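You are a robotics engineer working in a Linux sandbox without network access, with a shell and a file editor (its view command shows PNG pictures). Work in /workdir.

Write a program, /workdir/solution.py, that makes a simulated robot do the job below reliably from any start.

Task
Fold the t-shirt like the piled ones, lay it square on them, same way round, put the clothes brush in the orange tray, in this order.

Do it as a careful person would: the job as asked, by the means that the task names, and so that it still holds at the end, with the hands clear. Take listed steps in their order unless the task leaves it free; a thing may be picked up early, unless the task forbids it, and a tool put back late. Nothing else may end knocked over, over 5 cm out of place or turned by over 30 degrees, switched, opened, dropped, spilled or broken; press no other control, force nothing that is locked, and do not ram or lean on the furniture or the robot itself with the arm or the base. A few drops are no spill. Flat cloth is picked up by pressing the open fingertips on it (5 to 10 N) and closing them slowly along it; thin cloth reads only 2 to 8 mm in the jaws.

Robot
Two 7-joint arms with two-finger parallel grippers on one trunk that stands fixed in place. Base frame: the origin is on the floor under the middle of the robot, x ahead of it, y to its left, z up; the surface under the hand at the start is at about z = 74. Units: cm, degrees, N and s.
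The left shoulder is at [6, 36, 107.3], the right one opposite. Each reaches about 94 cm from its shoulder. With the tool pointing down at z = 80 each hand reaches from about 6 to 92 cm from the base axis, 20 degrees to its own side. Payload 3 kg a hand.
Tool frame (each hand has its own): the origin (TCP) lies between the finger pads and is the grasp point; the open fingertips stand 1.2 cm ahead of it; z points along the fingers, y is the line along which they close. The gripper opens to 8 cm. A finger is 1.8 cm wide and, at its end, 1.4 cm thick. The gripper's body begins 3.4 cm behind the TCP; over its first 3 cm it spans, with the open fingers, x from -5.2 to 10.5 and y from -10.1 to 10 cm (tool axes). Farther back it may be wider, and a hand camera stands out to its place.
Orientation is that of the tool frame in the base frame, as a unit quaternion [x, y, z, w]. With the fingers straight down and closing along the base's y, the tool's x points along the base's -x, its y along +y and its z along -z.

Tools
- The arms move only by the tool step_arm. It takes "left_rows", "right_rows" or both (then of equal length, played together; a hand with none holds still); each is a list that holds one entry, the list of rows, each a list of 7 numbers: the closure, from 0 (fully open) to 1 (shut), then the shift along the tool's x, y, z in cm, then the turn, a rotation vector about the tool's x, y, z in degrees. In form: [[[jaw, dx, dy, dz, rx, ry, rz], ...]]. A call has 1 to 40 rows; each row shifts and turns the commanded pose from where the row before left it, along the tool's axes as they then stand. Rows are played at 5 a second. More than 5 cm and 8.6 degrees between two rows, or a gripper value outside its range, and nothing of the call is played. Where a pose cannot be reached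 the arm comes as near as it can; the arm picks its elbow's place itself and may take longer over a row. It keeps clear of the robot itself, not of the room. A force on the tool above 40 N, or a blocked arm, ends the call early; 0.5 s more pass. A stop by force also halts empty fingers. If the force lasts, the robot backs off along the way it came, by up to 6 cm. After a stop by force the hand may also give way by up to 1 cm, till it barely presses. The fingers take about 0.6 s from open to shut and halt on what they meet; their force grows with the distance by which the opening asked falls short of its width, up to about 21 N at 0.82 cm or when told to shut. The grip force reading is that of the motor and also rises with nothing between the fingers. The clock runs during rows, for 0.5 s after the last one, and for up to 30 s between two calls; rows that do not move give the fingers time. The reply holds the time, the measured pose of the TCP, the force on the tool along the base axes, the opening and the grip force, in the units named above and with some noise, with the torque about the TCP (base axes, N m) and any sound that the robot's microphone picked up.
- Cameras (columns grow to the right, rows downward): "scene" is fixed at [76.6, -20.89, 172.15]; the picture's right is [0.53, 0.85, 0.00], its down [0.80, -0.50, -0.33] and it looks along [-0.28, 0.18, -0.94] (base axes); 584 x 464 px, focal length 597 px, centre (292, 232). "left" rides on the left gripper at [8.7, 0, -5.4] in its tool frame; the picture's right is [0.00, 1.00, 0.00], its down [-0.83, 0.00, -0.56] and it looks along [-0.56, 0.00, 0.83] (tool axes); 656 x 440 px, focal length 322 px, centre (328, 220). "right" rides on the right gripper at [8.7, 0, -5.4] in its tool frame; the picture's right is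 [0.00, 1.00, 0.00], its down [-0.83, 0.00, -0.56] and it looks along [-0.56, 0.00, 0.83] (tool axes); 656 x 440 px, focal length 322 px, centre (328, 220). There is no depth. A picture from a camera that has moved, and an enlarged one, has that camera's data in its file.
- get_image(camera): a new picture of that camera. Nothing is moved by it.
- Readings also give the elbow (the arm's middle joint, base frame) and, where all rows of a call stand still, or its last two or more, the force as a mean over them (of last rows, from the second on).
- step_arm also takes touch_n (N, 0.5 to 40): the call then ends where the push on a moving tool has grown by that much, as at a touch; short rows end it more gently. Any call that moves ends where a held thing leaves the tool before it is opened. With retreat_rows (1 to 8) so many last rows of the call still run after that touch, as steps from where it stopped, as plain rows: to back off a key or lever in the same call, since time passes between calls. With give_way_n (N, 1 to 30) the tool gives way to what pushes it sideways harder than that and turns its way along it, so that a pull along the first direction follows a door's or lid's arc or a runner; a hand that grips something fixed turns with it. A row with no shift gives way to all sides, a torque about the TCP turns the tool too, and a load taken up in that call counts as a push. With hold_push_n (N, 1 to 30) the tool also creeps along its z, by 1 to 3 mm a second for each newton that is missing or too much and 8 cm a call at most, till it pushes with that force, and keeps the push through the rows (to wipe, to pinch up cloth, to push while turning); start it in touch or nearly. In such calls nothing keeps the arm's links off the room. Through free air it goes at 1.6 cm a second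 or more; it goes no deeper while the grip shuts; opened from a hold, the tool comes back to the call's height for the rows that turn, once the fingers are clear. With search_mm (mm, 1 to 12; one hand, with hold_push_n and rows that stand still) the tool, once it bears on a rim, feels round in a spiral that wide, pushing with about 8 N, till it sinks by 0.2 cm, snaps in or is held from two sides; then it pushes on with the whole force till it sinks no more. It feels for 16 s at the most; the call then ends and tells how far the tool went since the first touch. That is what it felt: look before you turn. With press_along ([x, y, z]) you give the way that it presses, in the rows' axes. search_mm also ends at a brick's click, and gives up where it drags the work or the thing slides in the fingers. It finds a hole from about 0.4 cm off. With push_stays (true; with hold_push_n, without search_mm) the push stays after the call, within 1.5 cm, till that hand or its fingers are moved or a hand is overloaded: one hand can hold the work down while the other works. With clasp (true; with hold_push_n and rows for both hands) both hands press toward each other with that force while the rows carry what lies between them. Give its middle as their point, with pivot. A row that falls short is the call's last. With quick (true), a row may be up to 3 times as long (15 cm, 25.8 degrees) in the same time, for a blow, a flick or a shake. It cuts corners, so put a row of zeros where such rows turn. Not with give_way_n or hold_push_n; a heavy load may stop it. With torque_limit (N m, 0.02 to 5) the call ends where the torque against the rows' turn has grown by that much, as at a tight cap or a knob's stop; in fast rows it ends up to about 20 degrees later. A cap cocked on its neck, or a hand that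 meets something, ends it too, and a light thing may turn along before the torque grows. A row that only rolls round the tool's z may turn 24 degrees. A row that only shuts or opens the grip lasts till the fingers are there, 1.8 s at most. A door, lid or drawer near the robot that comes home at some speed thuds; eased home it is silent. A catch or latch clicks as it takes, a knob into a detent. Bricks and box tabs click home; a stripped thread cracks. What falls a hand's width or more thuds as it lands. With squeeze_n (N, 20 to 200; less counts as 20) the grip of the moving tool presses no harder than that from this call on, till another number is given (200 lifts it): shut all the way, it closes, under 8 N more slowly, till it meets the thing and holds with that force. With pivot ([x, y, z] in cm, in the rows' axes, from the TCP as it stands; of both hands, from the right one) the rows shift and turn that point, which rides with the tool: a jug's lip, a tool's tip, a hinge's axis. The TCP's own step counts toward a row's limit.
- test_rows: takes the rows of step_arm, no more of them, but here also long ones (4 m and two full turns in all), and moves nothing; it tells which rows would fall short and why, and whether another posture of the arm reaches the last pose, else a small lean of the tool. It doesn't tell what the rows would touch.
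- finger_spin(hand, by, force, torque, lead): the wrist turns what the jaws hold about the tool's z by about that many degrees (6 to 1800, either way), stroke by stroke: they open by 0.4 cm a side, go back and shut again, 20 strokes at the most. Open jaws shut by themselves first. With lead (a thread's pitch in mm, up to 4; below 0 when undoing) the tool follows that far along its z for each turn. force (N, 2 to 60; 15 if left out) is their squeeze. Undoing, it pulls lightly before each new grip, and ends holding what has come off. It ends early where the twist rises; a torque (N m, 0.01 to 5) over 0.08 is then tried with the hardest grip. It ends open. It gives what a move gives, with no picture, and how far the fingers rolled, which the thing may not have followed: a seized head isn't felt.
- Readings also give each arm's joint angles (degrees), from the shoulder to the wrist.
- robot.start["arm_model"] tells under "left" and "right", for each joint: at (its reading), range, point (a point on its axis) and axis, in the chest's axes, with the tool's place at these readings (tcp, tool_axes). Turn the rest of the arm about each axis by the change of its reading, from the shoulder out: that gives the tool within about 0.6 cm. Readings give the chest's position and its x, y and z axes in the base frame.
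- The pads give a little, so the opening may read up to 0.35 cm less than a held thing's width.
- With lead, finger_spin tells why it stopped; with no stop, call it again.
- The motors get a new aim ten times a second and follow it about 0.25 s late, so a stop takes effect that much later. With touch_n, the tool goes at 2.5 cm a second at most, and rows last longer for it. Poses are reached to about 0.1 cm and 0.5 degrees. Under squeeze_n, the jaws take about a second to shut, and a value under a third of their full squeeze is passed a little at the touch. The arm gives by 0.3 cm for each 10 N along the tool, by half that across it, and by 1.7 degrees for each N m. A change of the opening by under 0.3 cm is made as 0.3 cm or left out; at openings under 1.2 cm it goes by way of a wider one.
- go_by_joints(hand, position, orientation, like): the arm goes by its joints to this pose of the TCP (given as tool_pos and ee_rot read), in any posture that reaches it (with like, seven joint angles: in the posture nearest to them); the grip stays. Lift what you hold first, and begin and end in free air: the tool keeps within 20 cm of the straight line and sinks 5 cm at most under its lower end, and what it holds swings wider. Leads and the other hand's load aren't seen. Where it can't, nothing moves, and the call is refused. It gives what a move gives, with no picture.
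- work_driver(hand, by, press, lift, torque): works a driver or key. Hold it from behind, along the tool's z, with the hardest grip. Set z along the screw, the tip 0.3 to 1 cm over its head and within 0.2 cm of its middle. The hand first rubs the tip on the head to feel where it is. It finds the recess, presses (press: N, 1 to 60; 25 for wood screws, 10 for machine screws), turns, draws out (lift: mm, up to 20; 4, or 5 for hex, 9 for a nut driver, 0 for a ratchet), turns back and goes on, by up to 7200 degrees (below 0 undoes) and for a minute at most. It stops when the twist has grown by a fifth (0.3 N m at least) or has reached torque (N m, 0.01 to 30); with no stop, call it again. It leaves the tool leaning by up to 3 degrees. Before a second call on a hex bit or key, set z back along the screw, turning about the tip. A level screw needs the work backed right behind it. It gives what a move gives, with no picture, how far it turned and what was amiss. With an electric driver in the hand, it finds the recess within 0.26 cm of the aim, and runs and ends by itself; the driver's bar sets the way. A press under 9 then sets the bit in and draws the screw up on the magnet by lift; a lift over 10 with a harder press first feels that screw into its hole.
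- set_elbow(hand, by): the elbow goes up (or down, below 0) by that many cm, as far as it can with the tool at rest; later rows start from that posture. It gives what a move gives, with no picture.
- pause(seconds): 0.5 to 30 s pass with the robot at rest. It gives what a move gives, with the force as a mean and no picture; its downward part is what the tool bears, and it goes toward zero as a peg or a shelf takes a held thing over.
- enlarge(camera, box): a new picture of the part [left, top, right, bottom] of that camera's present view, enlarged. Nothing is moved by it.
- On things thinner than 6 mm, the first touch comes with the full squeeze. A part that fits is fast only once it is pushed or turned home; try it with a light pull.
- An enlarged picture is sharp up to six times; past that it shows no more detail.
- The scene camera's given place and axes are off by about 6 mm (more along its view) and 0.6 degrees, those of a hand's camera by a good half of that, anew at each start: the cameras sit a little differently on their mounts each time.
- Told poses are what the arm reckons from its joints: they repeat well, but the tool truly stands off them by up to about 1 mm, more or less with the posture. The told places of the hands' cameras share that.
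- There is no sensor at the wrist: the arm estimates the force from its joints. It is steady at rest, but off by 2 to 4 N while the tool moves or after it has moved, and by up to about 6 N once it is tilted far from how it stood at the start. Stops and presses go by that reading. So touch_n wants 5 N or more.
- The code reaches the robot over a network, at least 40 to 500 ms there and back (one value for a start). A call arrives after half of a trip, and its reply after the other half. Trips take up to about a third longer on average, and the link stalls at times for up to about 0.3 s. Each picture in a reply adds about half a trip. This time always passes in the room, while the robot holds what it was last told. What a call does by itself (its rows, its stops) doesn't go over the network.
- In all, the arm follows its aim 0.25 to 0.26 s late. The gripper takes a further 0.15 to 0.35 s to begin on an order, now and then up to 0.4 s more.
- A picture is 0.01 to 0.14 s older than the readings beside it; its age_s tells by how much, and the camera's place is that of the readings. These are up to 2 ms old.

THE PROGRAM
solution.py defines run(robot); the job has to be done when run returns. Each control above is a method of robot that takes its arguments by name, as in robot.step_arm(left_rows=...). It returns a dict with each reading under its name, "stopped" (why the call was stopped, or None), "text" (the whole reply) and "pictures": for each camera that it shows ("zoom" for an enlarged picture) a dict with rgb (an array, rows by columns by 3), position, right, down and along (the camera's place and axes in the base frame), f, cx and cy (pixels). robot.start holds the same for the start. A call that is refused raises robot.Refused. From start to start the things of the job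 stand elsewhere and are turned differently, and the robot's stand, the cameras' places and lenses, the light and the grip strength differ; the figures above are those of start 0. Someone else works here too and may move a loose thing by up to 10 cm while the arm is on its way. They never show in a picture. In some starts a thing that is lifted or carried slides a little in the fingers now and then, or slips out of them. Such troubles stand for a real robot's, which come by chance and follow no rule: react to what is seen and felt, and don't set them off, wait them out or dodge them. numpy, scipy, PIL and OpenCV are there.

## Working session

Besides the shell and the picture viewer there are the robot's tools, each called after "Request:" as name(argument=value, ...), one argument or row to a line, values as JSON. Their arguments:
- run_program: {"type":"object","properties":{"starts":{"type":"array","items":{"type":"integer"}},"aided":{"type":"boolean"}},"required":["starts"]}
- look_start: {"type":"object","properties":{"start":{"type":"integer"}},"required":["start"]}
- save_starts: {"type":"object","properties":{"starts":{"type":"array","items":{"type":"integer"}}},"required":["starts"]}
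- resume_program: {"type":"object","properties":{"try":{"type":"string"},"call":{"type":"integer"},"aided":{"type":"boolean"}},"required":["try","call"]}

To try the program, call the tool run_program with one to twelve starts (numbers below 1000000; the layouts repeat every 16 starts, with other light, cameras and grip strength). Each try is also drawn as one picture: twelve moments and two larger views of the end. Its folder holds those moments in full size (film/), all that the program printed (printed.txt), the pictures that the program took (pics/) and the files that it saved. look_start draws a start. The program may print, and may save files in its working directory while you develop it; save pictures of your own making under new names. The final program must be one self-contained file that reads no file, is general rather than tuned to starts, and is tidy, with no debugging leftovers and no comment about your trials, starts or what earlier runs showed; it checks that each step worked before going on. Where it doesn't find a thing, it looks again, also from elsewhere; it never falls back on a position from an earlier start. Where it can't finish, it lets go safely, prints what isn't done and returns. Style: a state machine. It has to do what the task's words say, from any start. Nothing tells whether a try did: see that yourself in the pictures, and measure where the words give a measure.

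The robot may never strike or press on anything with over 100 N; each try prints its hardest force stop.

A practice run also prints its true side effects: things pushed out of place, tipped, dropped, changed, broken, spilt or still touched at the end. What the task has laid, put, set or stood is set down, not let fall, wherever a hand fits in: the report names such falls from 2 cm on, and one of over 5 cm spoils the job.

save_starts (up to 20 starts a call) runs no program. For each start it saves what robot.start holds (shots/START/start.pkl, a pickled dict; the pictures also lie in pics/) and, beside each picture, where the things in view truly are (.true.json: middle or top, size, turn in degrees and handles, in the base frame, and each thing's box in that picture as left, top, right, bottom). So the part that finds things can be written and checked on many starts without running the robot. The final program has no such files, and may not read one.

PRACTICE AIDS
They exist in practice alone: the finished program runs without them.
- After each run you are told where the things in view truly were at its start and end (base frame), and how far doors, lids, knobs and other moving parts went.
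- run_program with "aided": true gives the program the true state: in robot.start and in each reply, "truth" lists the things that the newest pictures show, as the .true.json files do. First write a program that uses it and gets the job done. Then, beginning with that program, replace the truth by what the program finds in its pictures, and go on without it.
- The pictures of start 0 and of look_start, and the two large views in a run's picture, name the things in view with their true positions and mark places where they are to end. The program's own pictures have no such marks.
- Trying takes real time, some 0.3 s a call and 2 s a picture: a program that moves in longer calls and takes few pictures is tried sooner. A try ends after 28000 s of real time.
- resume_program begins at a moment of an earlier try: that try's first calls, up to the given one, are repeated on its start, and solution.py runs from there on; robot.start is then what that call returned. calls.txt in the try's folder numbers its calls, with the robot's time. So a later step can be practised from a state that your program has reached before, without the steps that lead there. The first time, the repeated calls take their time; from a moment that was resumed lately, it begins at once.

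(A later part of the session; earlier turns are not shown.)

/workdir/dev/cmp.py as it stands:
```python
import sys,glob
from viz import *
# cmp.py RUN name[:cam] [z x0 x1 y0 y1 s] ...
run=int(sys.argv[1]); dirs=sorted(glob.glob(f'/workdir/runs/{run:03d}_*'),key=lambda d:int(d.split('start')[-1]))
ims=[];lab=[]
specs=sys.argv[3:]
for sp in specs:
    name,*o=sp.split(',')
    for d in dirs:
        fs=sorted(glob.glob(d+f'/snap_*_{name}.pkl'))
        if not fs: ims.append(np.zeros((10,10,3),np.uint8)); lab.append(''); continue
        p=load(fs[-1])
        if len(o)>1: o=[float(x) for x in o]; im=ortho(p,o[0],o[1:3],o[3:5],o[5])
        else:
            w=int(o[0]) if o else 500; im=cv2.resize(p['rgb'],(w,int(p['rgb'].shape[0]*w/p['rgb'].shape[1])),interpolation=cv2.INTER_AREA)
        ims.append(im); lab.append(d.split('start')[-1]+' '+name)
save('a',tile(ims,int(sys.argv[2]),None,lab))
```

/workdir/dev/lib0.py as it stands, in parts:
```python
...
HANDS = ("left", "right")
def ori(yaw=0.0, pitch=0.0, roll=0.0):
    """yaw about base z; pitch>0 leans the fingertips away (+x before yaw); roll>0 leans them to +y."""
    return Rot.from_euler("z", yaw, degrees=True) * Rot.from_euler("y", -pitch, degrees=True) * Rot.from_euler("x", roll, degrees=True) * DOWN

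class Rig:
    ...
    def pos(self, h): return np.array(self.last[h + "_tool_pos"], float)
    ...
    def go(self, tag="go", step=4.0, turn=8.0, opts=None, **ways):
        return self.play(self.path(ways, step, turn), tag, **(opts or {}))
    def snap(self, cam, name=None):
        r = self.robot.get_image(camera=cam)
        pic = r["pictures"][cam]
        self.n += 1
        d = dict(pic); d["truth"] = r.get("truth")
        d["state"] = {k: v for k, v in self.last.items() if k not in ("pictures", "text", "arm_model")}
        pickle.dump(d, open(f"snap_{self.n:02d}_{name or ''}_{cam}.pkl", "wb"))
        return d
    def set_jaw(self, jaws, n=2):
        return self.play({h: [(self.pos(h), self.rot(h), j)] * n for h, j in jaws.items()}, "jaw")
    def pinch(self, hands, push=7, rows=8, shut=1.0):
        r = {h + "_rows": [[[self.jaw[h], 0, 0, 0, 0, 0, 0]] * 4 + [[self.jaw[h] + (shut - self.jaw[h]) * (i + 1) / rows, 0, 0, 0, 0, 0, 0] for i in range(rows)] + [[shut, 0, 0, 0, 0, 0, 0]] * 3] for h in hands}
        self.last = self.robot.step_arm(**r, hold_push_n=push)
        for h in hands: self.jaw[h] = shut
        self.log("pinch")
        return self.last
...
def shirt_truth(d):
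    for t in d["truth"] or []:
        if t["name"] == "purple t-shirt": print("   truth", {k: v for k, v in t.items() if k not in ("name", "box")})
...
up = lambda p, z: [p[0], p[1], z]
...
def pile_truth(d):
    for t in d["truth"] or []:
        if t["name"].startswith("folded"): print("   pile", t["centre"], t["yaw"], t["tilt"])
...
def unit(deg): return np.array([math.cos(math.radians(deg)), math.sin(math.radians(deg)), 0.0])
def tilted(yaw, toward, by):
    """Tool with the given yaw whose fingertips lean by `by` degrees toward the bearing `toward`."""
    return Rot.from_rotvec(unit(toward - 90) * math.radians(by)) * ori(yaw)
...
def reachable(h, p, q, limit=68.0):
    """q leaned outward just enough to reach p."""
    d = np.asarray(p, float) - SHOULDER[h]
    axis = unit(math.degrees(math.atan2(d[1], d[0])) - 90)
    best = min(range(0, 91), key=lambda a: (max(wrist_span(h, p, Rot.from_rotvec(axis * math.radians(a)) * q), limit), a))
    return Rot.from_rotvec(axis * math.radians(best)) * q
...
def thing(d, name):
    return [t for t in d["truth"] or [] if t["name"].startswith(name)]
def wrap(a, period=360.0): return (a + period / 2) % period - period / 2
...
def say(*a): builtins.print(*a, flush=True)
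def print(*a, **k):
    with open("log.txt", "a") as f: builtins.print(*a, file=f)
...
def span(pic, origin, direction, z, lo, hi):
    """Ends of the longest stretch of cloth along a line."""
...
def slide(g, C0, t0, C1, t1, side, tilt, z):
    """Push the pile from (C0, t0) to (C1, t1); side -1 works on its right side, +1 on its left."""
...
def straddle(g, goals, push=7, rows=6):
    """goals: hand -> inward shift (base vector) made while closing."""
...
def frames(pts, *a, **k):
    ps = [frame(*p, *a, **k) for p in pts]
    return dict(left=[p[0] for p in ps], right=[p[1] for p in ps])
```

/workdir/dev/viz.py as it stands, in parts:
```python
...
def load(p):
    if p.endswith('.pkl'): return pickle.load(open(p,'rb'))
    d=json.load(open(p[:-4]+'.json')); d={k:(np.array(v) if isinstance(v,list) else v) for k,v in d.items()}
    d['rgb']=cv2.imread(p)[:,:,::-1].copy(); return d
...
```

View /workdir/start0/pics/000_scene.png

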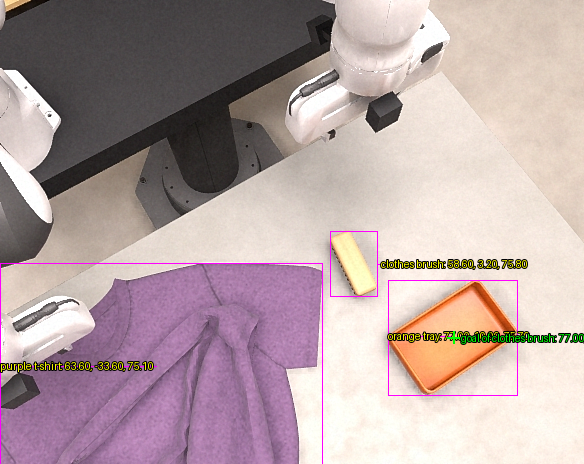

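```bash
cd /workdir; ls runs | tail -20; cat runs/032_start89/printed.txt; cat runs/032_start89/log.txt | cut -c1-260; python3 -c "
import json
print(json.dumps(json.load(open('shots/9/pics/000_scene.true.json')))[:2500])" 2>/dev/null || ls shots/9 shots/9/*
```

```text
026_start2
026_start5
026_start6
026_start7
027_start13
028_start9
029_start9
031_start25
031_start41
031_start57
031_start73
031_start89
031_start9
032_start25
032_start41
032_start57
032_start73
032_start89
032_start9
033_start9
shoulders [0.31, 0.27]
pile [ 56.  -31.9   0. ] -1.0
line A 34.90000000000018 68.20000000000066
grips [0.37, 0.48] [65.08 -3.06 75.7 ] [40.9  -2.06 76.16]
hang [0.37, 0.48]
(2s)
[go] t=1.8 stop=None l:[54.99,25.02,91.96] Fz=1.1 w=7.99 j=[7,6,5,136,-1,38,-2] r:[44.85,-42.0,99.99] Fz=-0.5 w=7.99 j=[0,-22,-9,152,-4,49,-6]
(6s)
[go] t=5.4 stop=None l:[55.23,24.75,76.28] Fz=1.7 w=7.99 j=[16,29,-2,134,4,18,86] r:[44.97,-41.98,100.04] Fz=0.6 w=7.99 j=[0,-21,-9,152,-4,49,-6]
(8s)
[jaw] t=7.1 stop=None l:[55.2,24.78,76.23] Fz=0.6 w=3.74 j=[16,29,-2,134,4,17,86] r:[45.0,-41.97,100.01] Fz=0.3 w=7.99 j=[0,-21,-9,152,-4,49,-6]
(12s)
[go] t=9.7 stop=None l:[76.02,44.0,76.33] Fz=-0.9 w=3.74 j=[0,52,-8,86,10,42,78] r:[44.97,-41.98,100.02] Fz=-0.5 w=7.99 j=[0,-21,-9,152,-4,49,-6]
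(14s)
[jaw] t=11.5 stop=None l:[76.0,43.95,76.24] Fz=1.1 w=7.99 j=[0,52,-8,86,10,42,78] r:[45.0,-41.97,100.01] Fz=-0.5 w=7.99 j=[0,-21,-9,152,-4,49,-6]
(18s)
[go] t=15.0 stop=None l:[50.01,10.0,95.13] Fz=0.6 w=7.99 j=[18,4,12,134,-1,43,32] r:[44.99,-41.99,100.0] Fz=0.0 w=7.99 j=[0,-21,-9,152,-4,49,-6]
(24s)
[go] t=17.1 stop=None l:[39.54,-2.67,75.67] Fz=0.0 w=4.79 j=[33,31,13,132,-20,18,43] r:[43.04,-46.45,75.68] Fz=0.4 w=4.79 j=[-6,21,-5,155,20,5,-60]
(87s)
[pinch] t=20.4 stop=None l:[39.64,-2.78,75.45] Fz=6.7 w=0.31 j=[33,32,13,132,-21,18,43] r:[43.03,-46.43,75.43] Fz=5.2 w=0.27 j=[-8,21,-4,155,20,5,-60]
(173s)
[go] t=25.9 stop=None l:[33.88,32.55,138.27] Fz=-0.3 w=0.31 j=[14,-39,-4,107,-3,112,11] r:[33.73,-10.18,137.86] Fz=-1.0 w=0.27 j=[26,-25,12,97,5,107,38]
(261s)
[go] t=34.4 stop=None l:[40.3,32.94,77.05] Fz=1.6 w=0.31 j=[8,15,-1,163,11,2,-3] r:[40.35,-10.61,77.08] Fz=-0.2 w=0.27 j=[30,21,5,149,-9,11,43]
(275s)
[jaw] t=35.9 stop=None l:[40.33,32.95,77.03] Fz=1.3 w=4.01 j=[8,15,-1,163,11,2,-3] r:[40.41,-10.71,77.08] Fz=-0.9 w=3.98 j=[30,21,5,149,-9,11,43]
(284s)
[go] t=40.0 stop=None l:[50.05,1.82,117.77] Fz=0.2 w=4.01 j=[32,8,4,91,8,94,35] r:[45.77,-71.8,118.26] Fz=-1.3 w=3.98 j=[-7,3,-33,98,-8,91,-39]
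   truth {'centre': [52.2, 11.1, 74.7], 'corners': [[67.5, -13.0, 75.3], [61.4, 40.7, 75.2], [37.0, 33.7, 74.2], [35.6, -12.1, 74.2]], 'top_z': 77.6, 'own_corners': [[35.6, -12.1, 74.2], [38.0, 32.7, 74.2], [53.8, 31.5, 74.5], [50.6, -12.2, 74.3]], 'lies_open'
(290s)
[go] t=44.3 stop=None l:[50.06,1.82,117.8] Fz=0.7 w=4.01 j=[31,8,4,91,8,94,35] r:[57.97,-90.76,76.58] Fz=-0.7 w=7.96 j=[-39,62,-11,67,12,52,-153]
(300s)
[go] t=49.4 stop=None l:[50.04,1.8,117.79] Fz=0.4 w=4.01 j=[31,8,4,91,8,94,35] r:[51.29,-47.28,76.72] Fz=0.7 w=7.96 j=[1,25,-12,141,20,15,-119]
(307s)
[go] t=51.1 stop=None l:[50.04,1.84,117.79] Fz=0.8 w=4.01 j=[31,8,4,91,8,94,35] r:[51.57,-50.13,88.83] Fz=0.0 w=7.96 j=[5,7,-22,142,4,32,-110]
(309s)
[go] t=54.0 stop=None l:[50.03,1.83,117.79] Fz=-1.0 w=4.01 j=[31,8,4,91,8,94,35] r:[45.95,-34.03,118.0] Fz=0.1 w=7.96 j=[7,-19,-4,120,0,93,4]
   pile [56.0, -31.9, 78.9] -91.0 0
   pile [56.1, -31.7, 76.9] -89.0 0
   pile [55.9, -32.4, 75.0] -92.0 0
(317s)
[go] t=62.1 stop=None l:[66.03,14.87,99.89] Fz=1.9 w=7.99 j=[-18,25,42,104,-19,59,-208] r:[45.07,-24.89,100.02] Fz=-0.9 w=7.96 j=[2,-20,14,150,6,48,71]
(325s)
[go] t=66.1 stop=stopped in row 9 (right hand): the force on the tool passed its limit at 40 N (the readings are from after the stop); the commanded pose is now the measured one l:[65.08,-3.02,76.29] Fz=2.2 w=7.99 j=[8,62,34,78,-34,55,-203] r:[38.02,-3.09,76.1
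(355s)
[straddle] t=68.9 stop=None l:[65.08,-3.06,75.7] Fz=7.1 w=0.37 j=[8,62,34,78,-34,55,-203] r:[40.9,-2.06,76.16] Fz=3.5 w=0.48 j=[-70,-50,127,134,78,29,66]
(456s)
[go] t=75.5 stop=None l:[58.08,15.59,136.69] Fz=0.3 w=0.37 j=[-11,8,38,66,-6,105,-132] r:[58.02,-9.36,136.88] Fz=-2.5 w=0.48 j=[-28,17,72,66,-18,100,22]
   truth {'centre': [56.9, 2.7, 119.5], 'corners': [[61.9, -11.0, 132.8], [64.5, 18.8, 130.7], [51.1, 15.5, 100.7], [53.2, -14.0, 118.9]], 'top_z': 138.8, 'own_corners': [[59.7, -12.5, 133.1], [57.0, -12.7, 99.6], [54.1, -2.2, 89.8], [63.5, -0.6, 119.0]], 'lie
(573s)
[go] t=85.0 stop=None l:[40.65,-49.03,113.28] Fz=-0.5 w=0.37 j=[47,61,39,50,130,32,-155] r:[65.56,-49.43,113.24] Fz=-1.1 w=0.48 j=[-77,34,85,97,-44,84,-85]
   truth {'centre': [51.3, -50.5, 98.6], 'corners': [[69.0, -48.2, 109.9], [38.0, -45.6, 80.4], [37.8, -53.8, 86.4], [66.8, -55.4, 95.9]], 'top_z': 116.5, 'own_corners': [[68.8, -48.8, 108.7], [63.6, -47.6, 76.7], [53.3, -40.3, 80.1], [56.6, -46.5, 94.1]], 'li
(653s)
[go] t=90.9 stop=None l:[41.03,-17.08,83.56] Fz=0.1 w=0.37 j=[48,32,10,116,91,17,-92] r:[65.97,-17.54,83.35] Fz=1.0 w=0.48 j=[-10,57,50,89,-71,93,-39]
(676s)
[jaw] t=92.4 stop=None l:[41.08,-17.04,83.56] Fz=0.1 w=3.2 j=[48,32,10,116,91,17,-92] r:[65.99,-17.44,83.32] Fz=0.8 w=3.16 j=[-10,57,50,89,-71,93,-39]
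(691s)
[go] t=94.3 stop=None l:[41.18,-8.96,97.56] Fz=-0.5 w=3.2 j=[44,5,7,134,71,26,-73] r:[66.13,-9.52,97.31] Fz=1.3 w=3.16 j=[-1,53,56,74,-66,108,-45]
(695s)
[go] t=98.0 stop=None l:[45.0,24.96,104.95] Fz=0.1 w=3.2 j=[10,-24,6,146,3,57,14] r:[45.93,-31.87,119.94] Fz=-1.0 w=3.16 j=[-108,35,129,117,-20,100,29]
   truth {'centre': [52.6, -33.0, 79.8], 'corners': [[67.0, -51.7, 75.3], [69.5, -16.6, 79.2], [39.4, -14.7, 80.7], [37.8, -53.1, 77.0]], 'top_z': 84.8, 'own_corners': [[69.7, -19.0, 80.5], [66.4, -48.3, 74.2], [52.3, -46.0, 78.3], [56.7, -30.9, 80.0]], 'lies_
   pile [56.0, -31.8, 78.9] -91.0 0
   pile [56.1, -31.7, 76.9] -89.0 0
{"time_s": 0.0, "things": [{"name": "purple t-shirt", "centre": [56.8, -19.4, 75.1], "corners": [[86.7, -15.1, 74.2], [49.7, 12.8, 74.3], [33.7, -33.2, 74.2], [58.8, -52.7, 74.1]], "top_z": 79.8, "own_corners": [[55.0, -5.6, 77.4], [86.7, -15.1, 74.2], [47.6, 11.1, 74.1], [57.4, -52.8, 74.1]], "lies_open": 0.53, "neck": [35.2, -25.2, 74.2], "box": [113, 102, 347, 318]}, {"name": "clothes brush", "centre": [55.2, 24.8, 75.8], "size": [11.0, 3.8, 3.6], "yaw": 75.0, "tilt": 0, "foot_top_z": [74.0, 77.6], "box": [353, 306, 397, 359]}, {"name": "crew tray", "top": [72.0, 25.0, 74.4], "size": [17.2, 10.2], "yaw": -90.0}, {"name": "orange tray", "centre": [72.0, 25.0, 75.7], "size": [18.0, 11.0, 3.5], "yaw": -90.0, "tilt": 0, "foot_top_z": [74.0, 77.5], "box": [274, 347, 373, 449]}]}
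```

```bash
cd /workdir/dev; python3 cmp.py 32 3 end_right,78,30,80,-65,-5,6 half2_left,75,20,80,-25,50,4.8; cat ../runs/032_start89/calls.txt | head -40; ls ../runs/032_start89
```

```text
1 1.8 s step_arm
2 2.0 s get_image
3 5.4 s step_arm
4 7.1 s step_arm
5 9.7 s step_arm
6 11.5 s step_arm
7 15.0 s step_arm
8 17.1 s step_arm
9 20.4 s step_arm
10 25.9 s step_arm
11 27.1 s pause
12 34.4 s step_arm
13 35.9 s step_arm
14 40.0 s step_arm
15 40.1 s get_image
16 40.4 s get_image
17 44.3 s step_arm
18 49.4 s step_arm
19 51.1 s step_arm
20 54.0 s step_arm
21 54.2 s get_image
22 54.5 s get_image
23 62.1 s step_arm
24 66.1 s step_arm
25 68.9 s step_arm
26 69.1 s get_image
27 69.4 s get_image
28 75.5 s step_arm
29 76.8 s pause
30 77.0 s get_image
31 77.3 s get_image
32 85.0 s step_arm
33 85.2 s get_image
34 85.5 s get_image
35 90.9 s step_arm
36 91.0 s get_image
37 92.4 s step_arm
38 94.3 s step_arm
39 98.0 s step_arm
40 98.2 s get_image
calls.txt
film
film.png
log.txt
pics
printed.txt
snap_01__left.pkl
snap_02_half_left.pkl
snap_03__right.pkl
snap_04_pile_right.pkl
snap_05_half2_left.pkl
snap_06_grip_left.pkl
snap_07_grip_right.pkl
snap_08_hang_left.pkl
snap_09_hang_right.pkl
snap_10_rev_right.pkl
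snap_11_rev_scene.pkl
snap_12_laid_scene.pkl
snap_13_end_right.pkl
snap_14_end_scene.pkl
solution.py
```

View /workdir/tmp/a.png

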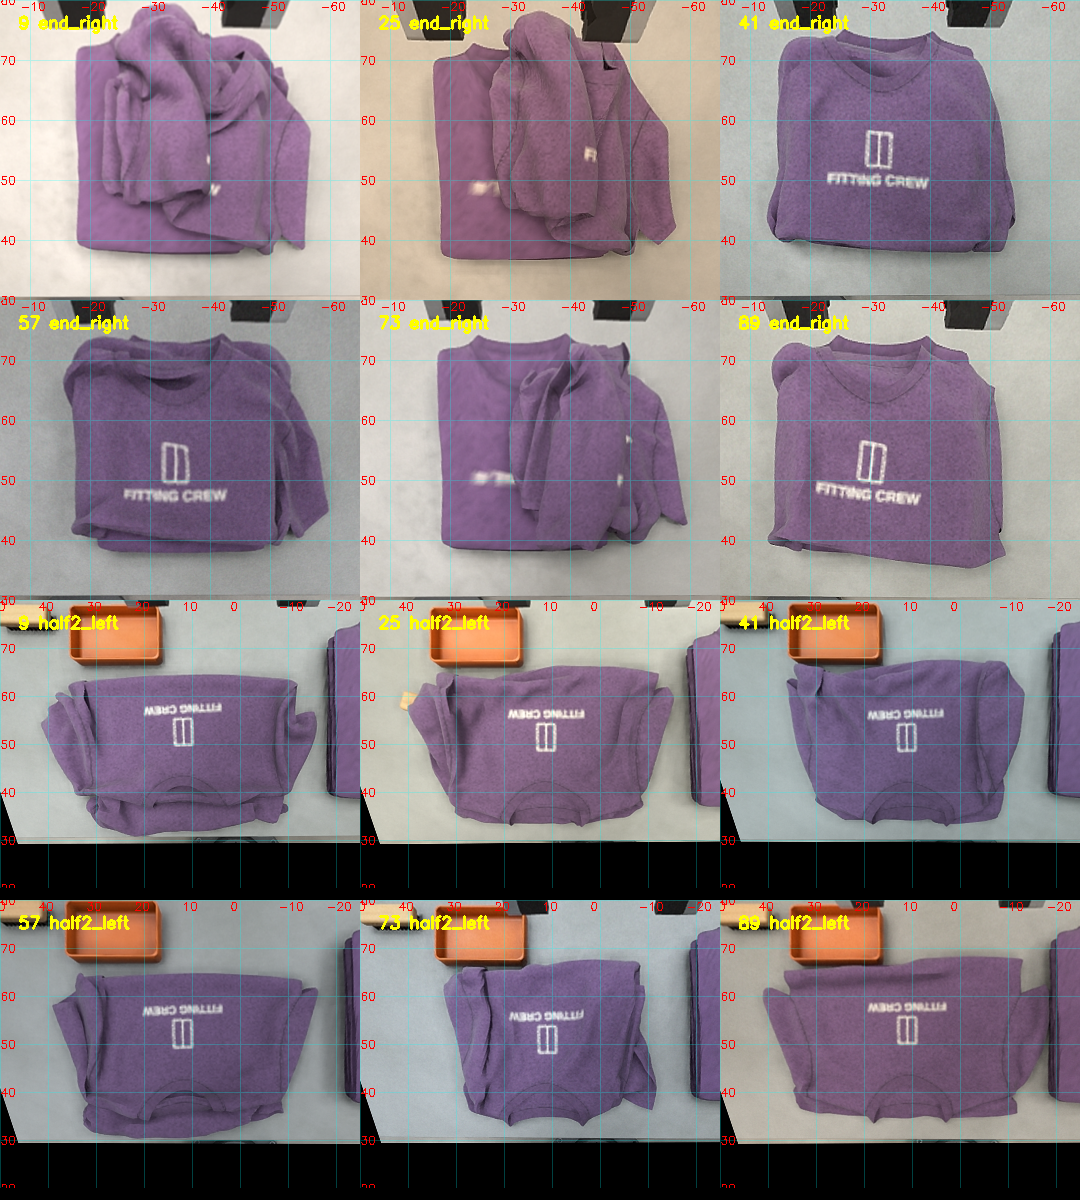

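```bash
cd /workdir; python3 - <<'E'
import pickle
T={}
for s in range(9,186,16):
    d=pickle.load(open(f'shots/{s}/start.pkl','rb'))
    T[s]=[round(float(v),2) for v in d['pictures']['scene']['position']]
open('dev/lib0.py','a').write(f'''
CAMS = {T}
def which(robot):
    pics = robot.start.get("pictures") or {{}}
    pic = pics["scene"] if "scene" in pics else robot.get_image(camera="scene")["pictures"]["scene"]
    return min(CAMS, key=lambda k: np.linalg.norm(np.array(CAMS[k]) - pic["position"]))
''')
print(T)
E
cat > dev/e27.py <<'E'
def run(robot):
    g = Rig(robot)
    s = which(robot); k = (s - 9) // 16
    urev, zrev = [(0, 28.5), (2, 28.5), (2, 26.5), (4, 27.5)][k % 4]
    sigma, extra, uend = [(0, 0.5, 28), (8, 0.5, 27), (4, 1.0, 27.5)][k // 4]
    say("variant", urev, zrev, sigma, extra, uend)
    g.go(step=5, turn=8.5, left=[([55, 25, 92], ori(-15))], right=[([45, -42, 100], ori(0))])
    b = thing(g.snap("left"), "clothes brush")[0]
    B = np.array(b["centre"]); q = ori(wrap(b["yaw"], 180))
    g.go(step=5, turn=8.5, left=[(up(B, 86), q), (up(B, 76.2), q)])
    g.set_jaw({"left": 1.0}, 1)
    if g.last["left_grip_width"] < 3:
        g.set_jaw({"left": 0.0}, 1)
        g.go(step=5, turn=8.5, left=[([50, 25, 100], ori(0))])
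        b = thing(g.snap("left"), "clothes brush")[0]
        B = np.array(b["centre"]); q = ori(wrap(b["yaw"], 180))
        g.go(step=5, turn=8.5, left=[(up(B, 86), q), (up(B, 76.2), q)])
        g.set_jaw({"left": 1.0}, 1)
    g.go(step=5, turn=8.5, left=[(up(B, 84), q), ([76, 44, 84], ori(90)), ([76, 44, 76.3], None)])
    g.set_jaw({"left": 0.0}, 1)
    g.go(step=5, turn=8.5, left=[([76, 44, 86], None), ([50, 10, 95], ori(0))])
    O, ax = np.array([32.9, -25.25, 0]), 4.4
    lat, inset = 22, 2.0
    dg = 5.7 + (lat - 21) * 0.76 + inset
    L, R = O + dg * unit(ax) + lat * unit(ax + 90), O + dg * unit(ax) - lat * unit(ax + 90)
    g.jaw = {"left": 0.4, "right": 0.4}
    g.go(step=5, turn=8.5, left=[(up(L, 86), ori(-25 + ax)), (up(L, 75.6), None)], right=[(up(R, 86), ori(25 + ax)), (up(R, 75.6), None)])
    g.pinch(HANDS)
    w = [g.last[h + "_grip_width"] for h in HANDS]; say("shoulders", w)
    if min(w) < 0.15: return
    def pair(pts):
        return dict(left=[([x, y + lat - 0.3, z], reachable("left", [x, y + lat, z], ori(0))) for x, y, z in pts],
                    right=[([x, y - lat + 0.3, z], reachable("right", [x, y - lat, z], ori(0))) for x, y, z in pts])
    X, yc = 30.0, 10.3
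    xh, xf, zt = X + 6.9, X + 36.6, 74 + 68.3 - dg + 0.5
    g.go(step=4, **pair([(42, -24, 90), (46, -15, 115), (46, -3, 135), (42, yc, zt + 4), (xh - 3, yc, zt + 4)]))
    robot.pause(seconds=0.6)
    zr = 74 + 37.3 - dg + 2.5
    g.go(step=3, **pair([(xh - 1, yc, zt), (xh + 8, yc, zt - 7), (xf + 2, yc, zr), (xf, yc, zr - 3), (xf - 9, yc, zr - 10), (X + dg + 2.5, yc, 81), (X + dg - 1.5, yc, 77)]))
    g.set_jaw({"left": 0.5, "right": 0.5}, 1)
    g.go(step=5, turn=8.5, left=[(up(g.pos("left"), 86), None), ([50, 2, 118], ori(0, -15))], right=[(up(g.pos("right"), 86), None), ([46, -72, 118], ori(0, -15))])
    p = thing(g.snap("right"), "folded")[0]
    C0, t0 = np.array(p["centre"]), wrap(p["yaw"] + 90, 180)
    slide(g, C0, t0, [55, -33], 0, -1, 15, 76.6)
    g.go(step=5, turn=8.5, right=[([46, -34, 118], ori(0, -15))])
    d2 = g.snap("right", "pile"); pile_truth(d2)
    p = thing(d2, "folded")[0]
    C, t = np.array([*p["centre"][:2], 0]), wrap(p["yaw"] + 90, 180)
    say("pile", C, t)
    d = g.snap("left", "half"); shirt_truth(d)
    yA = yc - 14.3
    xs = span(d, [0, yA, 0], unit(0), 74.5, 22, 85)[0]; xe = span(d, [0, yA, 0], unit(0), 75.2, 22, 85)[1]
    say("line A", round(xs, 1), round(xe, 1))
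    R, L = np.array([xs + 3.3, yA, 0]), np.array([xe - 3.0, yA, 0])
    g.jaw = {"left": 0.0, "right": 0.0}
    g.go(step=5, turn=8.5, left=[([55, 25, 105], ori(-90)), ([64, 15, 100], ori(-235))], right=[([45, -25, 100], ori(-45))])
    g.go(step=5, turn=8.5, left=[(up(L, 88), tilted(-245, 180, 5)), (up(L, 76.2), None)], right=[(up(R, 88), tilted(-55, 0, 5)), (up(R, 76.2), None)])
    straddle(g, {"left": [0, 0, 0], "right": unit(35) * 1.0})
    say("grips", [g.last[h + "_grip_width"] for h in HANDS], g.pos("left"), g.pos("right"))
    h = np.linalg.norm((g.pos("left") - g.pos("right"))[:2]) / 2 + extra
    c0 = (g.pos("left") + g.pos("right")) / 2
    F = lambda pts, sg=sigma: frames(pts, h, sg)
    g.go(step=3.5, **F([(c0, 181, 80, 0, 0), (c0 + [2, 4, 0], 190, 92, 0, 0), ((53, 5), 205, 104, 0, 0), ((55, 5), 235, 122, 0, 0), ((57, 3), 270, 134, 0, 0)]))
    robot.pause(seconds=0.6)
    say("hang", [g.last[h + "_grip_width"] for h in HANDS])
    a, m = unit(t), unit(t + 90)
    along = 18.6 - (c0[0] - (xs - 2.8)) - (37.2 - (xe - xs + 2.8)) / 2
    def over(u, z, psi, tl, tr): return (C + a * along + m * (u - 14.3), psi + t, 80 + z, tl, tr)
    g.go(step=3, **F([((56, -8), 300, 134, 10, 0), over(23, 51, 330, 25, 0), over(11 + urev / 2, 38, 357, 45, 0), over(urev, zrev, 360, 50, 10)]))
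    shirt_truth(g.snap("right", "rev")); g.snap("scene", "rev")
    g.go(step=2.5, **F([over(8 + urev / 2, 22, 360, 45, 20), over(18, 13, 360, 40, 30), over(uend - 2, 6, 360, 40, 40), over(uend, 3.5, 360, 40, 40)]))
    g.snap("scene", "laid")
    g.set_jaw({"left": 0.6, "right": 0.6}, 1)
    g.go(step=3, left=[(g.pos("left") + m * 4 - a * 1.5 + [0, 0, 3], None), (g.pos("left") + m * 8 + [0, 0, 14], None)], right=[(g.pos("right") + m * 4 + a * 1.5 + [0, 0, 3], None), (g.pos("right") + m * 8 + [0, 0, 14], None)])
    g.go(step=5, turn=8.5, left=[([45, 25, 105], ori(0))], right=[([55, -25, 105], ori(45, -5)), ([46, -33, 120], ori(0, -15))])
    d = g.snap("right", "end"); shirt_truth(d); pile_truth(d); g.snap("scene", "end")
    if k % 4 == 1:
        g.go(step=5, turn=8.5, right=[([50, -15, 105], ori(60))])
        slide(g, C, t, C0, t0, 1, 45, 76.0)
        g.go(step=5, turn=8.5, right=[([48, -70, 118], ori(0, -15))])
        d = g.snap("right", "home"); shirt_truth(d); pile_truth(d)
E
cat dev/lib0.py dev/e27.py > solution.py
```

```text
{9: [69.5, 15.55, 171.83], 25: [23.37, -5.54, 167.23], 41: [50.64, 35.01, 167.2], 57: [47.52, -21.11, 168.98], 73: [53.83, -1.72, 173.49], 89: [67.81, 20.76, 171.35], 105: [71.75, -1.57, 171.78], 121: [68.38, -19.07, 168.62], 137: [84.5, 9.52, 167.83], 153: [81.09, 14.02, 167.99], 169: [76.6, -3.2, 206.31], 185: [68.49, -15.04, 169.81]}
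```

Request:
run_program(
  starts=[9,25,41,57,73,89,105,121,137,153,169,185],
  aided=true,
)

```text
start 9: the program ran to its end; ended at 102 s after 36 calls; force stops 0; side effects: crew pile was pushed out of place; picture: runs/035_start9/film.png
truly, at the start (base frame, cm): purple t-shirt middle [56.8, -19.4, 75.1], its own corners (two of the hem, then the upper outer ends) [[55.0, -5.6, 77.4], [86.7, -15.1, 74.2], [47.6, 11.1, 74.1], [57.4, -52.8, 74.1]], the middle of its top edge [35.2, -25.2, 74.2], 53% lying open; clothes brush middle [55.2, 24.8, 75.8], turned 75.0 degrees; crew tray top [72.0, 25.0, 74.4], turned -90.0 degrees; orange tray middle [72.0, 25.0, 75.7], turned -90.0 degrees
truly, at the end (base frame, cm): purple t-shirt middle [52.1, -33.6, 81.4], its own corners (two of the hem, then the upper outer ends) [[65.6, -27.1, 80.0], [59.8, -31.7, 80.0], [55.2, -32.8, 80.0], [58.9, -35.6, 81.4]], the middle of its top edge [71.0, -34.0, 80.0], 28% lying open; clothes brush middle [75.9, 44.0, 75.8], turned 90.0 degrees; crew tray top [72.0, 25.0, 74.4], turned -90.0 degrees; orange tray middle [72.0, 25.0, 75.7], turned -90.0 degrees; folded purple t-shirt middle [55.2, -33.7, 78.9], turned -91.0 degrees; folded purple t-shirt middle [55.3, -33.3, 76.9], turned -90.0 degrees
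variant 0 28.5 0 0.5 28
shoulders [0.37, 0.37]
pile [ 55.2 -33.7   0. ] -1.0
line A 34.7 66.9
grips [0.42, 0.68] [63.85 -4.2  75.64] [38.89 -3.37 75.65]
hang [0.4, 0.4]

start 25: the program ran to its end; ended at 107 s after 43 calls; force stops 4, the hardest at 40 N; side effects: crew pile was pushed out of place; picture: runs/035_start25/film.png
truly, at the start (base frame, cm): purple t-shirt middle [56.8, -19.4, 75.1], its own corners (two of the hem, then the upper outer ends) [[55.0, -5.6, 77.4], [86.7, -15.1, 74.2], [47.6, 11.1, 74.1], [57.4, -52.8, 74.1]], the middle of its top edge [35.2, -25.2, 74.2], 53% lying open; clothes brush middle [55.2, 24.8, 75.8], turned 75.0 degrees; crew tray top [72.0, 25.0, 74.4], turned -90.0 degrees; orange tray middle [72.0, 25.0, 75.7], turned -90.0 degrees
truly, at the end (base frame, cm): purple t-shirt middle [51.9, -77.5, 80.8], its own corners (two of the hem, then the upper outer ends) [[64.4, -66.1, 79.9], [61.7, -74.6, 79.9], [54.7, -73.8, 79.9], [56.8, -75.4, 81.2]], the middle of its top edge [69.7, -73.8, 80.1], 25% lying open; clothes brush middle [76.1, 43.9, 75.8], turned 90.0 degrees; crew tray top [72.0, 25.0, 74.4], turned -90.0 degrees; folded purple t-shirt middle [54.7, -71.3, 78.8], turned -77.0 degrees; orange tray middle [72.0, 25.0, 75.7], turned -90.0 degrees; folded purple t-shirt middle [55.8, -66.7, 76.9], turned -79.0 degrees; folded purple t-shirt middle [55.0, -65.0, 75.0], turned -79.0 degrees
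variant 2 28.5 0 0.5 28
shoulders [0.3, 0.27]
pile [ 54.7 -40.6   0. ] 3.0
line A 33.6 64.7
grips [1.18, 0.42] [61.68 -4.11 75.65] [37.84 -3.26 75.62]
hang [0.46, 0.42]

start 41: the program ran to its end; ended at 100 s after 42 calls; force stops 2, the hardest at 40 N; side effects: crew pile was pushed out of place; picture: runs/035_start41/film.png
truly, at the start (base frame, cm): purple t-shirt middle [56.8, -19.4, 75.1], its own corners (two of the hem, then the upper outer ends) [[55.0, -5.6, 77.4], [86.7, -15.1, 74.2], [47.6, 11.1, 74.1], [57.4, -52.8, 74.1]], the middle of its top edge [35.2, -25.2, 74.2], 53% lying open; clothes brush middle [55.2, 24.8, 75.8], turned 75.0 degrees; crew tray top [72.0, 25.0, 74.4], turned -90.0 degrees; orange tray middle [72.0, 25.0, 75.7], turned -90.0 degrees
truly, at the end (base frame, cm): purple t-shirt middle [51.6, -52.5, 82.9], its own corners (two of the hem, then the upper outer ends) [[63.9, -53.5, 81.2], [63.3, -53.3, 80.0], [55.8, -49.5, 80.0], [52.6, -48.6, 81.4]], the middle of its top edge [67.8, -59.3, 81.2], 15% lying open; clothes brush middle [75.9, 42.1, 75.8], turned 89.0 degrees; crew tray top [72.0, 25.0, 74.4], turned -90.0 degrees; orange tray middle [72.0, 25.0, 75.7], turned -90.0 degrees
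variant 2 26.5 0 0.5 28
shoulders [0.34, 0.32]
pile [ 57.  -47.9   0. ] 0.0
line A 33.8 66.1
grips [0.68, 0.64] [62.85 -4.11 75.56] [38.26 -3.29 75.59]
hang [0.62, 0.48]

start 57: the program ran to its end; ended at 97 s after 36 calls; force stops 2, the hardest at 40 N; side effects: crew pile was pushed out of place; picture: runs/035_start57/film.png
truly, at the start (base frame, cm): purple t-shirt middle [56.8, -19.4, 75.1], its own corners (two of the hem, then the upper outer ends) [[55.0, -5.6, 77.4], [86.7, -15.1, 74.2], [47.6, 11.1, 74.1], [57.4, -52.8, 74.1]], the middle of its top edge [35.2, -25.2, 74.2], 53% lying open; clothes brush middle [55.2, 24.8, 75.8], turned 75.0 degrees; crew tray top [72.0, 25.0, 74.4], turned -90.0 degrees; orange tray middle [72.0, 25.0, 75.7], turned -90.0 degrees
truly, at the end (base frame, cm): purple t-shirt middle [54.6, -40.5, 81.3], its own corners (two of the hem, then the upper outer ends) [[67.0, -32.8, 80.1], [63.3, -43.5, 79.9], [57.2, -41.1, 79.8], [61.9, -40.3, 80.3]], the middle of its top edge [72.5, -43.7, 79.9], 29% lying open; clothes brush middle [76.0, 44.0, 75.8], turned 90.0 degrees; crew tray top [72.0, 25.0, 74.4], turned -90.0 degrees; orange tray middle [72.0, 25.0, 75.7], turned -90.0 degrees; folded purple t-shirt middle [57.3, -41.6, 78.8], turned -95.0 degrees
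variant 4 27.5 0 0.5 28
shoulders [0.32, 0.32]
pile [ 57.3 -41.6   0. ] -5.0
line A 33.9 66.4
grips [0.41, 0.64] [63.35 -4.06 75.56] [38.38 -3.3  75.61]
hang [0.39, 0.48]

start 73: the program ran to its end; ended at 105 s after 42 calls; force stops 2, the hardest at 40 N; side effects: crew pile was pushed out of place; picture: runs/035_start73/film.png
truly, at the start (base frame, cm): purple t-shirt middle [56.8, -19.4, 75.1], its own corners (two of the hem, then the upper outer ends) [[55.0, -5.6, 77.4], [86.7, -15.1, 74.2], [47.6, 11.1, 74.1], [57.4, -52.8, 74.1]], the middle of its top edge [35.2, -25.2, 74.2], 53% lying open; clothes brush middle [55.2, 24.8, 75.8], turned 75.0 degrees; crew tray top [72.0, 25.0, 74.4], turned -90.0 degrees; orange tray middle [72.0, 25.0, 75.7], turned -90.0 degrees
truly, at the end (base frame, cm): purple t-shirt middle [47.5, -52.0, 82.9], its own corners (two of the hem, then the upper outer ends) [[58.2, -50.3, 80.9], [57.8, -49.4, 79.9], [53.2, -45.8, 79.8], [48.2, -47.8, 81.3]], the middle of its top edge [60.9, -57.6, 81.4], 14% lying open; clothes brush middle [76.0, 44.0, 75.8], turned 90.0 degrees; crew tray top [72.0, 25.0, 74.4], turned -90.0 degrees; orange tray middle [72.0, 25.0, 75.7], turned -90.0 degrees
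variant 0 28.5 8 0.5 27
shoulders [0.34, 0.39]
pile [ 56.8 -48.1   0. ] 0.0
line A 34.2 65.4
grips [0.53, 1.4] [62.25 -4.04 75.64] [38.48 -3.32 75.65]
hang [0.42, 0.62]

start 89: the program ran to its end; ended at 113 s after 43 calls; force stops 2, the hardest at 40 N; side effects: none; picture: runs/035_start89/film.png
truly, at the start (base frame, cm): purple t-shirt middle [56.8, -19.4, 75.1], its own corners (two of the hem, then the upper outer ends) [[55.0, -5.6, 77.4], [86.7, -15.1, 74.2], [47.6, 11.1, 74.1], [57.4, -52.8, 74.1]], the middle of its top edge [35.2, -25.2, 74.2], 53% lying open; clothes brush middle [55.2, 24.8, 75.8], turned 75.0 degrees; crew tray top [72.0, 25.0, 74.4], turned -90.0 degrees; orange tray middle [72.0, 25.0, 75.7], turned -90.0 degrees
truly, at the end (base frame, cm): purple t-shirt middle [57.1, -70.8, 81.3], its own corners (two of the hem, then the upper outer ends) [[65.6, -54.2, 80.2], [68.6, -71.2, 80.0], [59.4, -70.1, 80.0], [63.5, -67.5, 80.0]], the middle of its top edge [74.3, -67.7, 80.0], 29% lying open; clothes brush middle [76.0, 43.9, 75.8], turned 90.0 degrees; crew tray top [72.0, 25.0, 74.4], turned -90.0 degrees; orange tray middle [72.0, 25.0, 75.7], turned -90.0 degrees; folded purple t-shirt middle [59.7, -70.0, 78.9], turned -74.0 degrees; folded purple t-shirt middle [60.2, -71.4, 76.9], turned -71.0 degrees; folded purple t-shirt middle [59.7, -71.2, 75.0], turned -70.0 degrees
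variant 2 28.5 8 0.5 27
shoulders [0.31, 0.41]
pile [ 55.9 -42.6   0. ] 0.0
line A 34.1 65.8
grips [0.51, 0.68] [62.63 -4.05 75.61] [38.74 -3.41 75.63]
hang [0.37, 0.65]

start 105: the program ran to its end; ended at 96 s after 43 calls; force stops 2, the hardest at 40 N; side effects: crew pile was pushed out of place; picture: runs/035_start105/film.png
truly, at the start (base frame, cm): purple t-shirt middle [56.8, -19.4, 75.1], its own corners (two of the hem, then the upper outer ends) [[55.0, -5.6, 77.4], [86.7, -15.1, 74.2], [47.6, 11.1, 74.1], [57.4, -52.8, 74.1]], the middle of its top edge [35.2, -25.2, 74.2], 53% lying open; clothes brush middle [55.2, 24.8, 75.8], turned 75.0 degrees; crew tray top [72.0, 25.0, 74.4], turned -90.0 degrees; orange tray middle [72.0, 25.0, 75.7], turned -90.0 degrees
truly, at the end (base frame, cm): purple t-shirt middle [48.7, -52.1, 82.9], its own corners (two of the hem, then the upper outer ends) [[59.0, -51.5, 81.2], [62.1, -53.4, 80.0], [55.0, -52.1, 80.0], [46.8, -49.5, 82.0]], the middle of its top edge [59.7, -62.1, 81.7], 15% lying open; clothes brush middle [76.1, 43.8, 75.8], turned 90.0 degrees; crew tray top [72.0, 25.0, 74.4], turned -90.0 degrees; orange tray middle [72.0, 25.0, 75.7], turned -90.0 degrees
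variant 2 26.5 8 0.5 27
shoulders [0.39, 0.39]
pile [ 56.5 -51.9   0. ] 3.0
line A 35.2 65.4
grips [0.41, 0.71] [62.36 -4.18 75.77] [39.47 -3.31 75.66]
hang [0.39, 0.67]

start 121: the program ran to its end; ended at 96 s after 39 calls; force stops 2, the hardest at 40 N; side effects: crew pile was pushed out of place; picture: runs/035_start121/film.png
truly, at the start (base frame, cm): purple t-shirt middle [56.8, -19.4, 75.1], its own corners (two of the hem, then the upper outer ends) [[55.0, -5.6, 77.4], [86.7, -15.1, 74.2], [47.6, 11.1, 74.1], [57.4, -52.8, 74.1]], the middle of its top edge [35.2, -25.2, 74.2], 53% lying open; clothes brush middle [55.2, 24.8, 75.8], turned 75.0 degrees; crew tray top [72.0, 25.0, 74.4], turned -90.0 degrees; orange tray middle [72.0, 25.0, 75.7], turned -90.0 degrees
truly, at the end (base frame, cm): purple t-shirt middle [53.0, -45.3, 81.6], its own corners (two of the hem, then the upper outer ends) [[69.5, -32.8, 80.1], [61.9, -45.9, 80.8], [55.6, -45.4, 80.0], [60.7, -45.6, 81.6]], the middle of its top edge [69.6, -46.8, 80.0], 25% lying open; clothes brush middle [76.2, 44.0, 75.8], turned 90.0 degrees; crew tray top [72.0, 25.0, 74.4], turned -90.0 degrees; orange tray middle [72.0, 25.0, 75.7], turned -90.0 degrees; folded purple t-shirt middle [56.7, -46.5, 78.9], turned -90.0 degrees
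variant 4 27.5 8 0.5 27
shoulders [0.36, 0.29]
pile [ 56.7 -46.5   0. ] 0.0
line A 34.2 66.4
grips [0.76, 0.59] [63.33 -4.07 75.62] [38.64 -3.4  75.68]
hang [0.42, 0.51]

start 137: the program ran to its end; ended at 94 s after 42 calls; force stops 2, the hardest at 40 N; side effects: crew pile was pushed out of place; picture: runs/035_start137/film.png
truly, at the start (base frame, cm): purple t-shirt middle [56.8, -19.4, 75.1], its own corners (two of the hem, then the upper outer ends) [[55.1, -5.6, 77.4], [86.7, -15.1, 74.2], [47.6, 11.1, 74.1], [57.4, -52.8, 74.1]], the middle of its top edge [35.2, -25.2, 74.2], 53% lying open; clothes brush middle [55.2, 24.8, 75.8], turned 75.0 degrees; crew tray top [72.0, 25.0, 74.4], turned -90.0 degrees; orange tray middle [72.0, 25.0, 75.7], turned -90.0 degrees
truly, at the end (base frame, cm): purple t-shirt middle [53.2, -53.7, 82.4], its own corners (two of the hem, then the upper outer ends) [[67.4, -49.9, 80.0], [65.7, -52.4, 80.0], [58.4, -48.3, 80.0], [55.6, -51.3, 81.3]], the middle of its top edge [69.3, -57.2, 80.9], 16% lying open; clothes brush middle [76.1, 43.5, 75.8], turned 90.0 degrees; crew tray top [72.0, 25.0, 74.4], turned -90.0 degrees; orange tray middle [72.0, 25.0, 75.7], turned -90.0 degrees; folded purple t-shirt middle [57.3, -46.1, 78.9], turned -91.0 degrees
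variant 0 28.5 4 1.0 27.5
shoulders [0.32, 0.29]
pile [ 57.3 -46.1   0. ] -1.0
line A 34.1 66.4
grips [0.61, 0.61] [63.37 -4.26 75.6 ] [38.51 -3.4  75.62]
hang [0.64, 0.54]

start 153: the program ran to its end; ended at 124 s after 47 calls; force stops 3, the hardest at 40 N; side effects: none; picture: runs/035_start153/film.png
truly, at the start (base frame, cm): purple t-shirt middle [56.8, -19.4, 75.1], its own corners (two of the hem, then the upper outer ends) [[55.0, -5.6, 77.4], [86.7, -15.1, 74.2], [47.6, 11.1, 74.1], [57.4, -52.8, 74.1]], the middle of its top edge [35.2, -25.2, 74.2], 53% lying open; clothes brush middle [55.2, 24.8, 75.8], turned 75.0 degrees; crew tray top [72.0, 25.0, 74.4], turned -90.0 degrees; orange tray middle [72.0, 25.0, 75.7], turned -90.0 degrees
truly, at the end (base frame, cm): purple t-shirt middle [50.4, -71.4, 81.5], its own corners (two of the hem, then the upper outer ends) [[43.8, -77.2, 81.3], [50.4, -66.4, 80.0], [54.2, -69.1, 80.0], [62.3, -68.6, 80.2]], the middle of its top edge [72.4, -70.5, 80.0], 30% lying open; clothes brush middle [76.0, 44.2, 75.8], turned 90.0 degrees; crew tray top [72.0, 25.0, 74.4], turned -90.0 degrees; orange tray middle [72.0, 25.0, 75.7], turned -90.0 degrees; folded purple t-shirt middle [58.0, -69.5, 78.9], turned -81.0 degrees; folded purple t-shirt middle [58.1, -70.8, 76.9], turned -79.0 degrees; folded purple t-shirt middle [57.4, -70.8, 75.0], turned -81.0 degrees
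variant 2 28.5 4 1.0 27.5
shoulders [0.37, 0.36]
pile [ 57.1 -46.9   0. ] -1.0
line A 34.1 66.8
grips [0.48, 2.45] [63.78 -4.15 75.65] [38.34 -3.42 75.55]
hang [0.44, 0.42]

start 169: the program ran to its end; ended at 105 s after 42 calls; force stops 2, the hardest at 40 N; side effects: crew pile was pushed out of place; picture: runs/035_start169/film.png
truly, at the start (base frame, cm): purple t-shirt middle [56.8, -19.4, 75.1], its own corners (two of the hem, then the upper outer ends) [[55.0, -5.6, 77.4], [86.7, -15.1, 74.2], [47.6, 11.1, 74.1], [57.4, -52.8, 74.1]], the middle of its top edge [35.2, -25.2, 74.2], 53% lying open; clothes brush middle [55.2, 24.8, 75.8], turned 75.0 degrees; crew tray top [72.0, 25.0, 74.4], turned -90.0 degrees; orange tray middle [72.0, 25.0, 75.7], turned -90.0 degrees
truly, at the end (base frame, cm): purple t-shirt middle [50.6, -52.1, 82.6], its own corners (two of the hem, then the upper outer ends) [[66.7, -51.3, 80.0], [58.5, -49.3, 80.0], [52.4, -47.6, 79.9], [56.5, -50.0, 80.2]], the middle of its top edge [65.0, -58.1, 80.3], 15% lying open; clothes brush middle [76.1, 44.0, 75.8], turned 90.0 degrees; crew tray top [72.0, 25.0, 74.4], turned -90.0 degrees; orange tray middle [72.0, 25.0, 75.7], turned -90.0 degrees
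variant 2 26.5 4 1.0 27.5
shoulders [0.38, 0.36]
pile [ 57.5 -48.9   0. ] -1.0
line A 33.8 65.1
grips [0.74, 0.52] [61.86 -4.15 75.4 ] [38.19 -3.3  75.59]
hang [0.65, 0.42]

start 185: the program ran to its end; ended at 93 s after 36 calls; force stops 1, the hardest at 40 N; side effects: crew pile was pushed out of place; picture: runs/035_start185/film.png
truly, at the start (base frame, cm): purple t-shirt middle [56.8, -19.4, 75.1], its own corners (two of the hem, then the upper outer ends) [[55.0, -5.6, 77.4], [86.7, -15.1, 74.2], [47.6, 11.1, 74.1], [57.4, -52.8, 74.1]], the middle of its top edge [35.2, -25.2, 74.2], 53% lying open; clothes brush middle [55.2, 24.8, 75.8], turned 75.0 degrees; crew tray top [72.0, 25.0, 74.4], turned -90.0 degrees; orange tray middle [72.0, 25.0, 75.7], turned -90.0 degrees
truly, at the end (base frame, cm): purple t-shirt middle [53.3, -34.6, 81.2], its own corners (two of the hem, then the upper outer ends) [[68.3, -24.4, 80.5], [63.3, -37.6, 80.0], [55.5, -35.4, 80.0], [58.6, -35.1, 80.5]], the middle of its top edge [71.6, -36.0, 80.0], 28% lying open; clothes brush middle [76.2, 44.1, 75.8], turned 90.0 degrees; crew tray top [72.0, 25.0, 74.4], turned -90.0 degrees; orange tray middle [72.0, 25.0, 75.7], turned -90.0 degrees; folded purple t-shirt middle [55.6, -35.8, 78.9], turned -91.0 degrees; folded purple t-shirt middle [55.6, -35.5, 76.9], turned -91.0 degrees
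variant 4 27.5 4 1.0 27.5
shoulders [0.34, 0.34]
pile [ 55.6 -35.8   0. ] -1.0
line A 33.8 65.8
grips [0.47, 0.65] [62.55 -4.16 75.4 ] [38.41 -3.33 75.54]
hang [0.45, 0.63]
```

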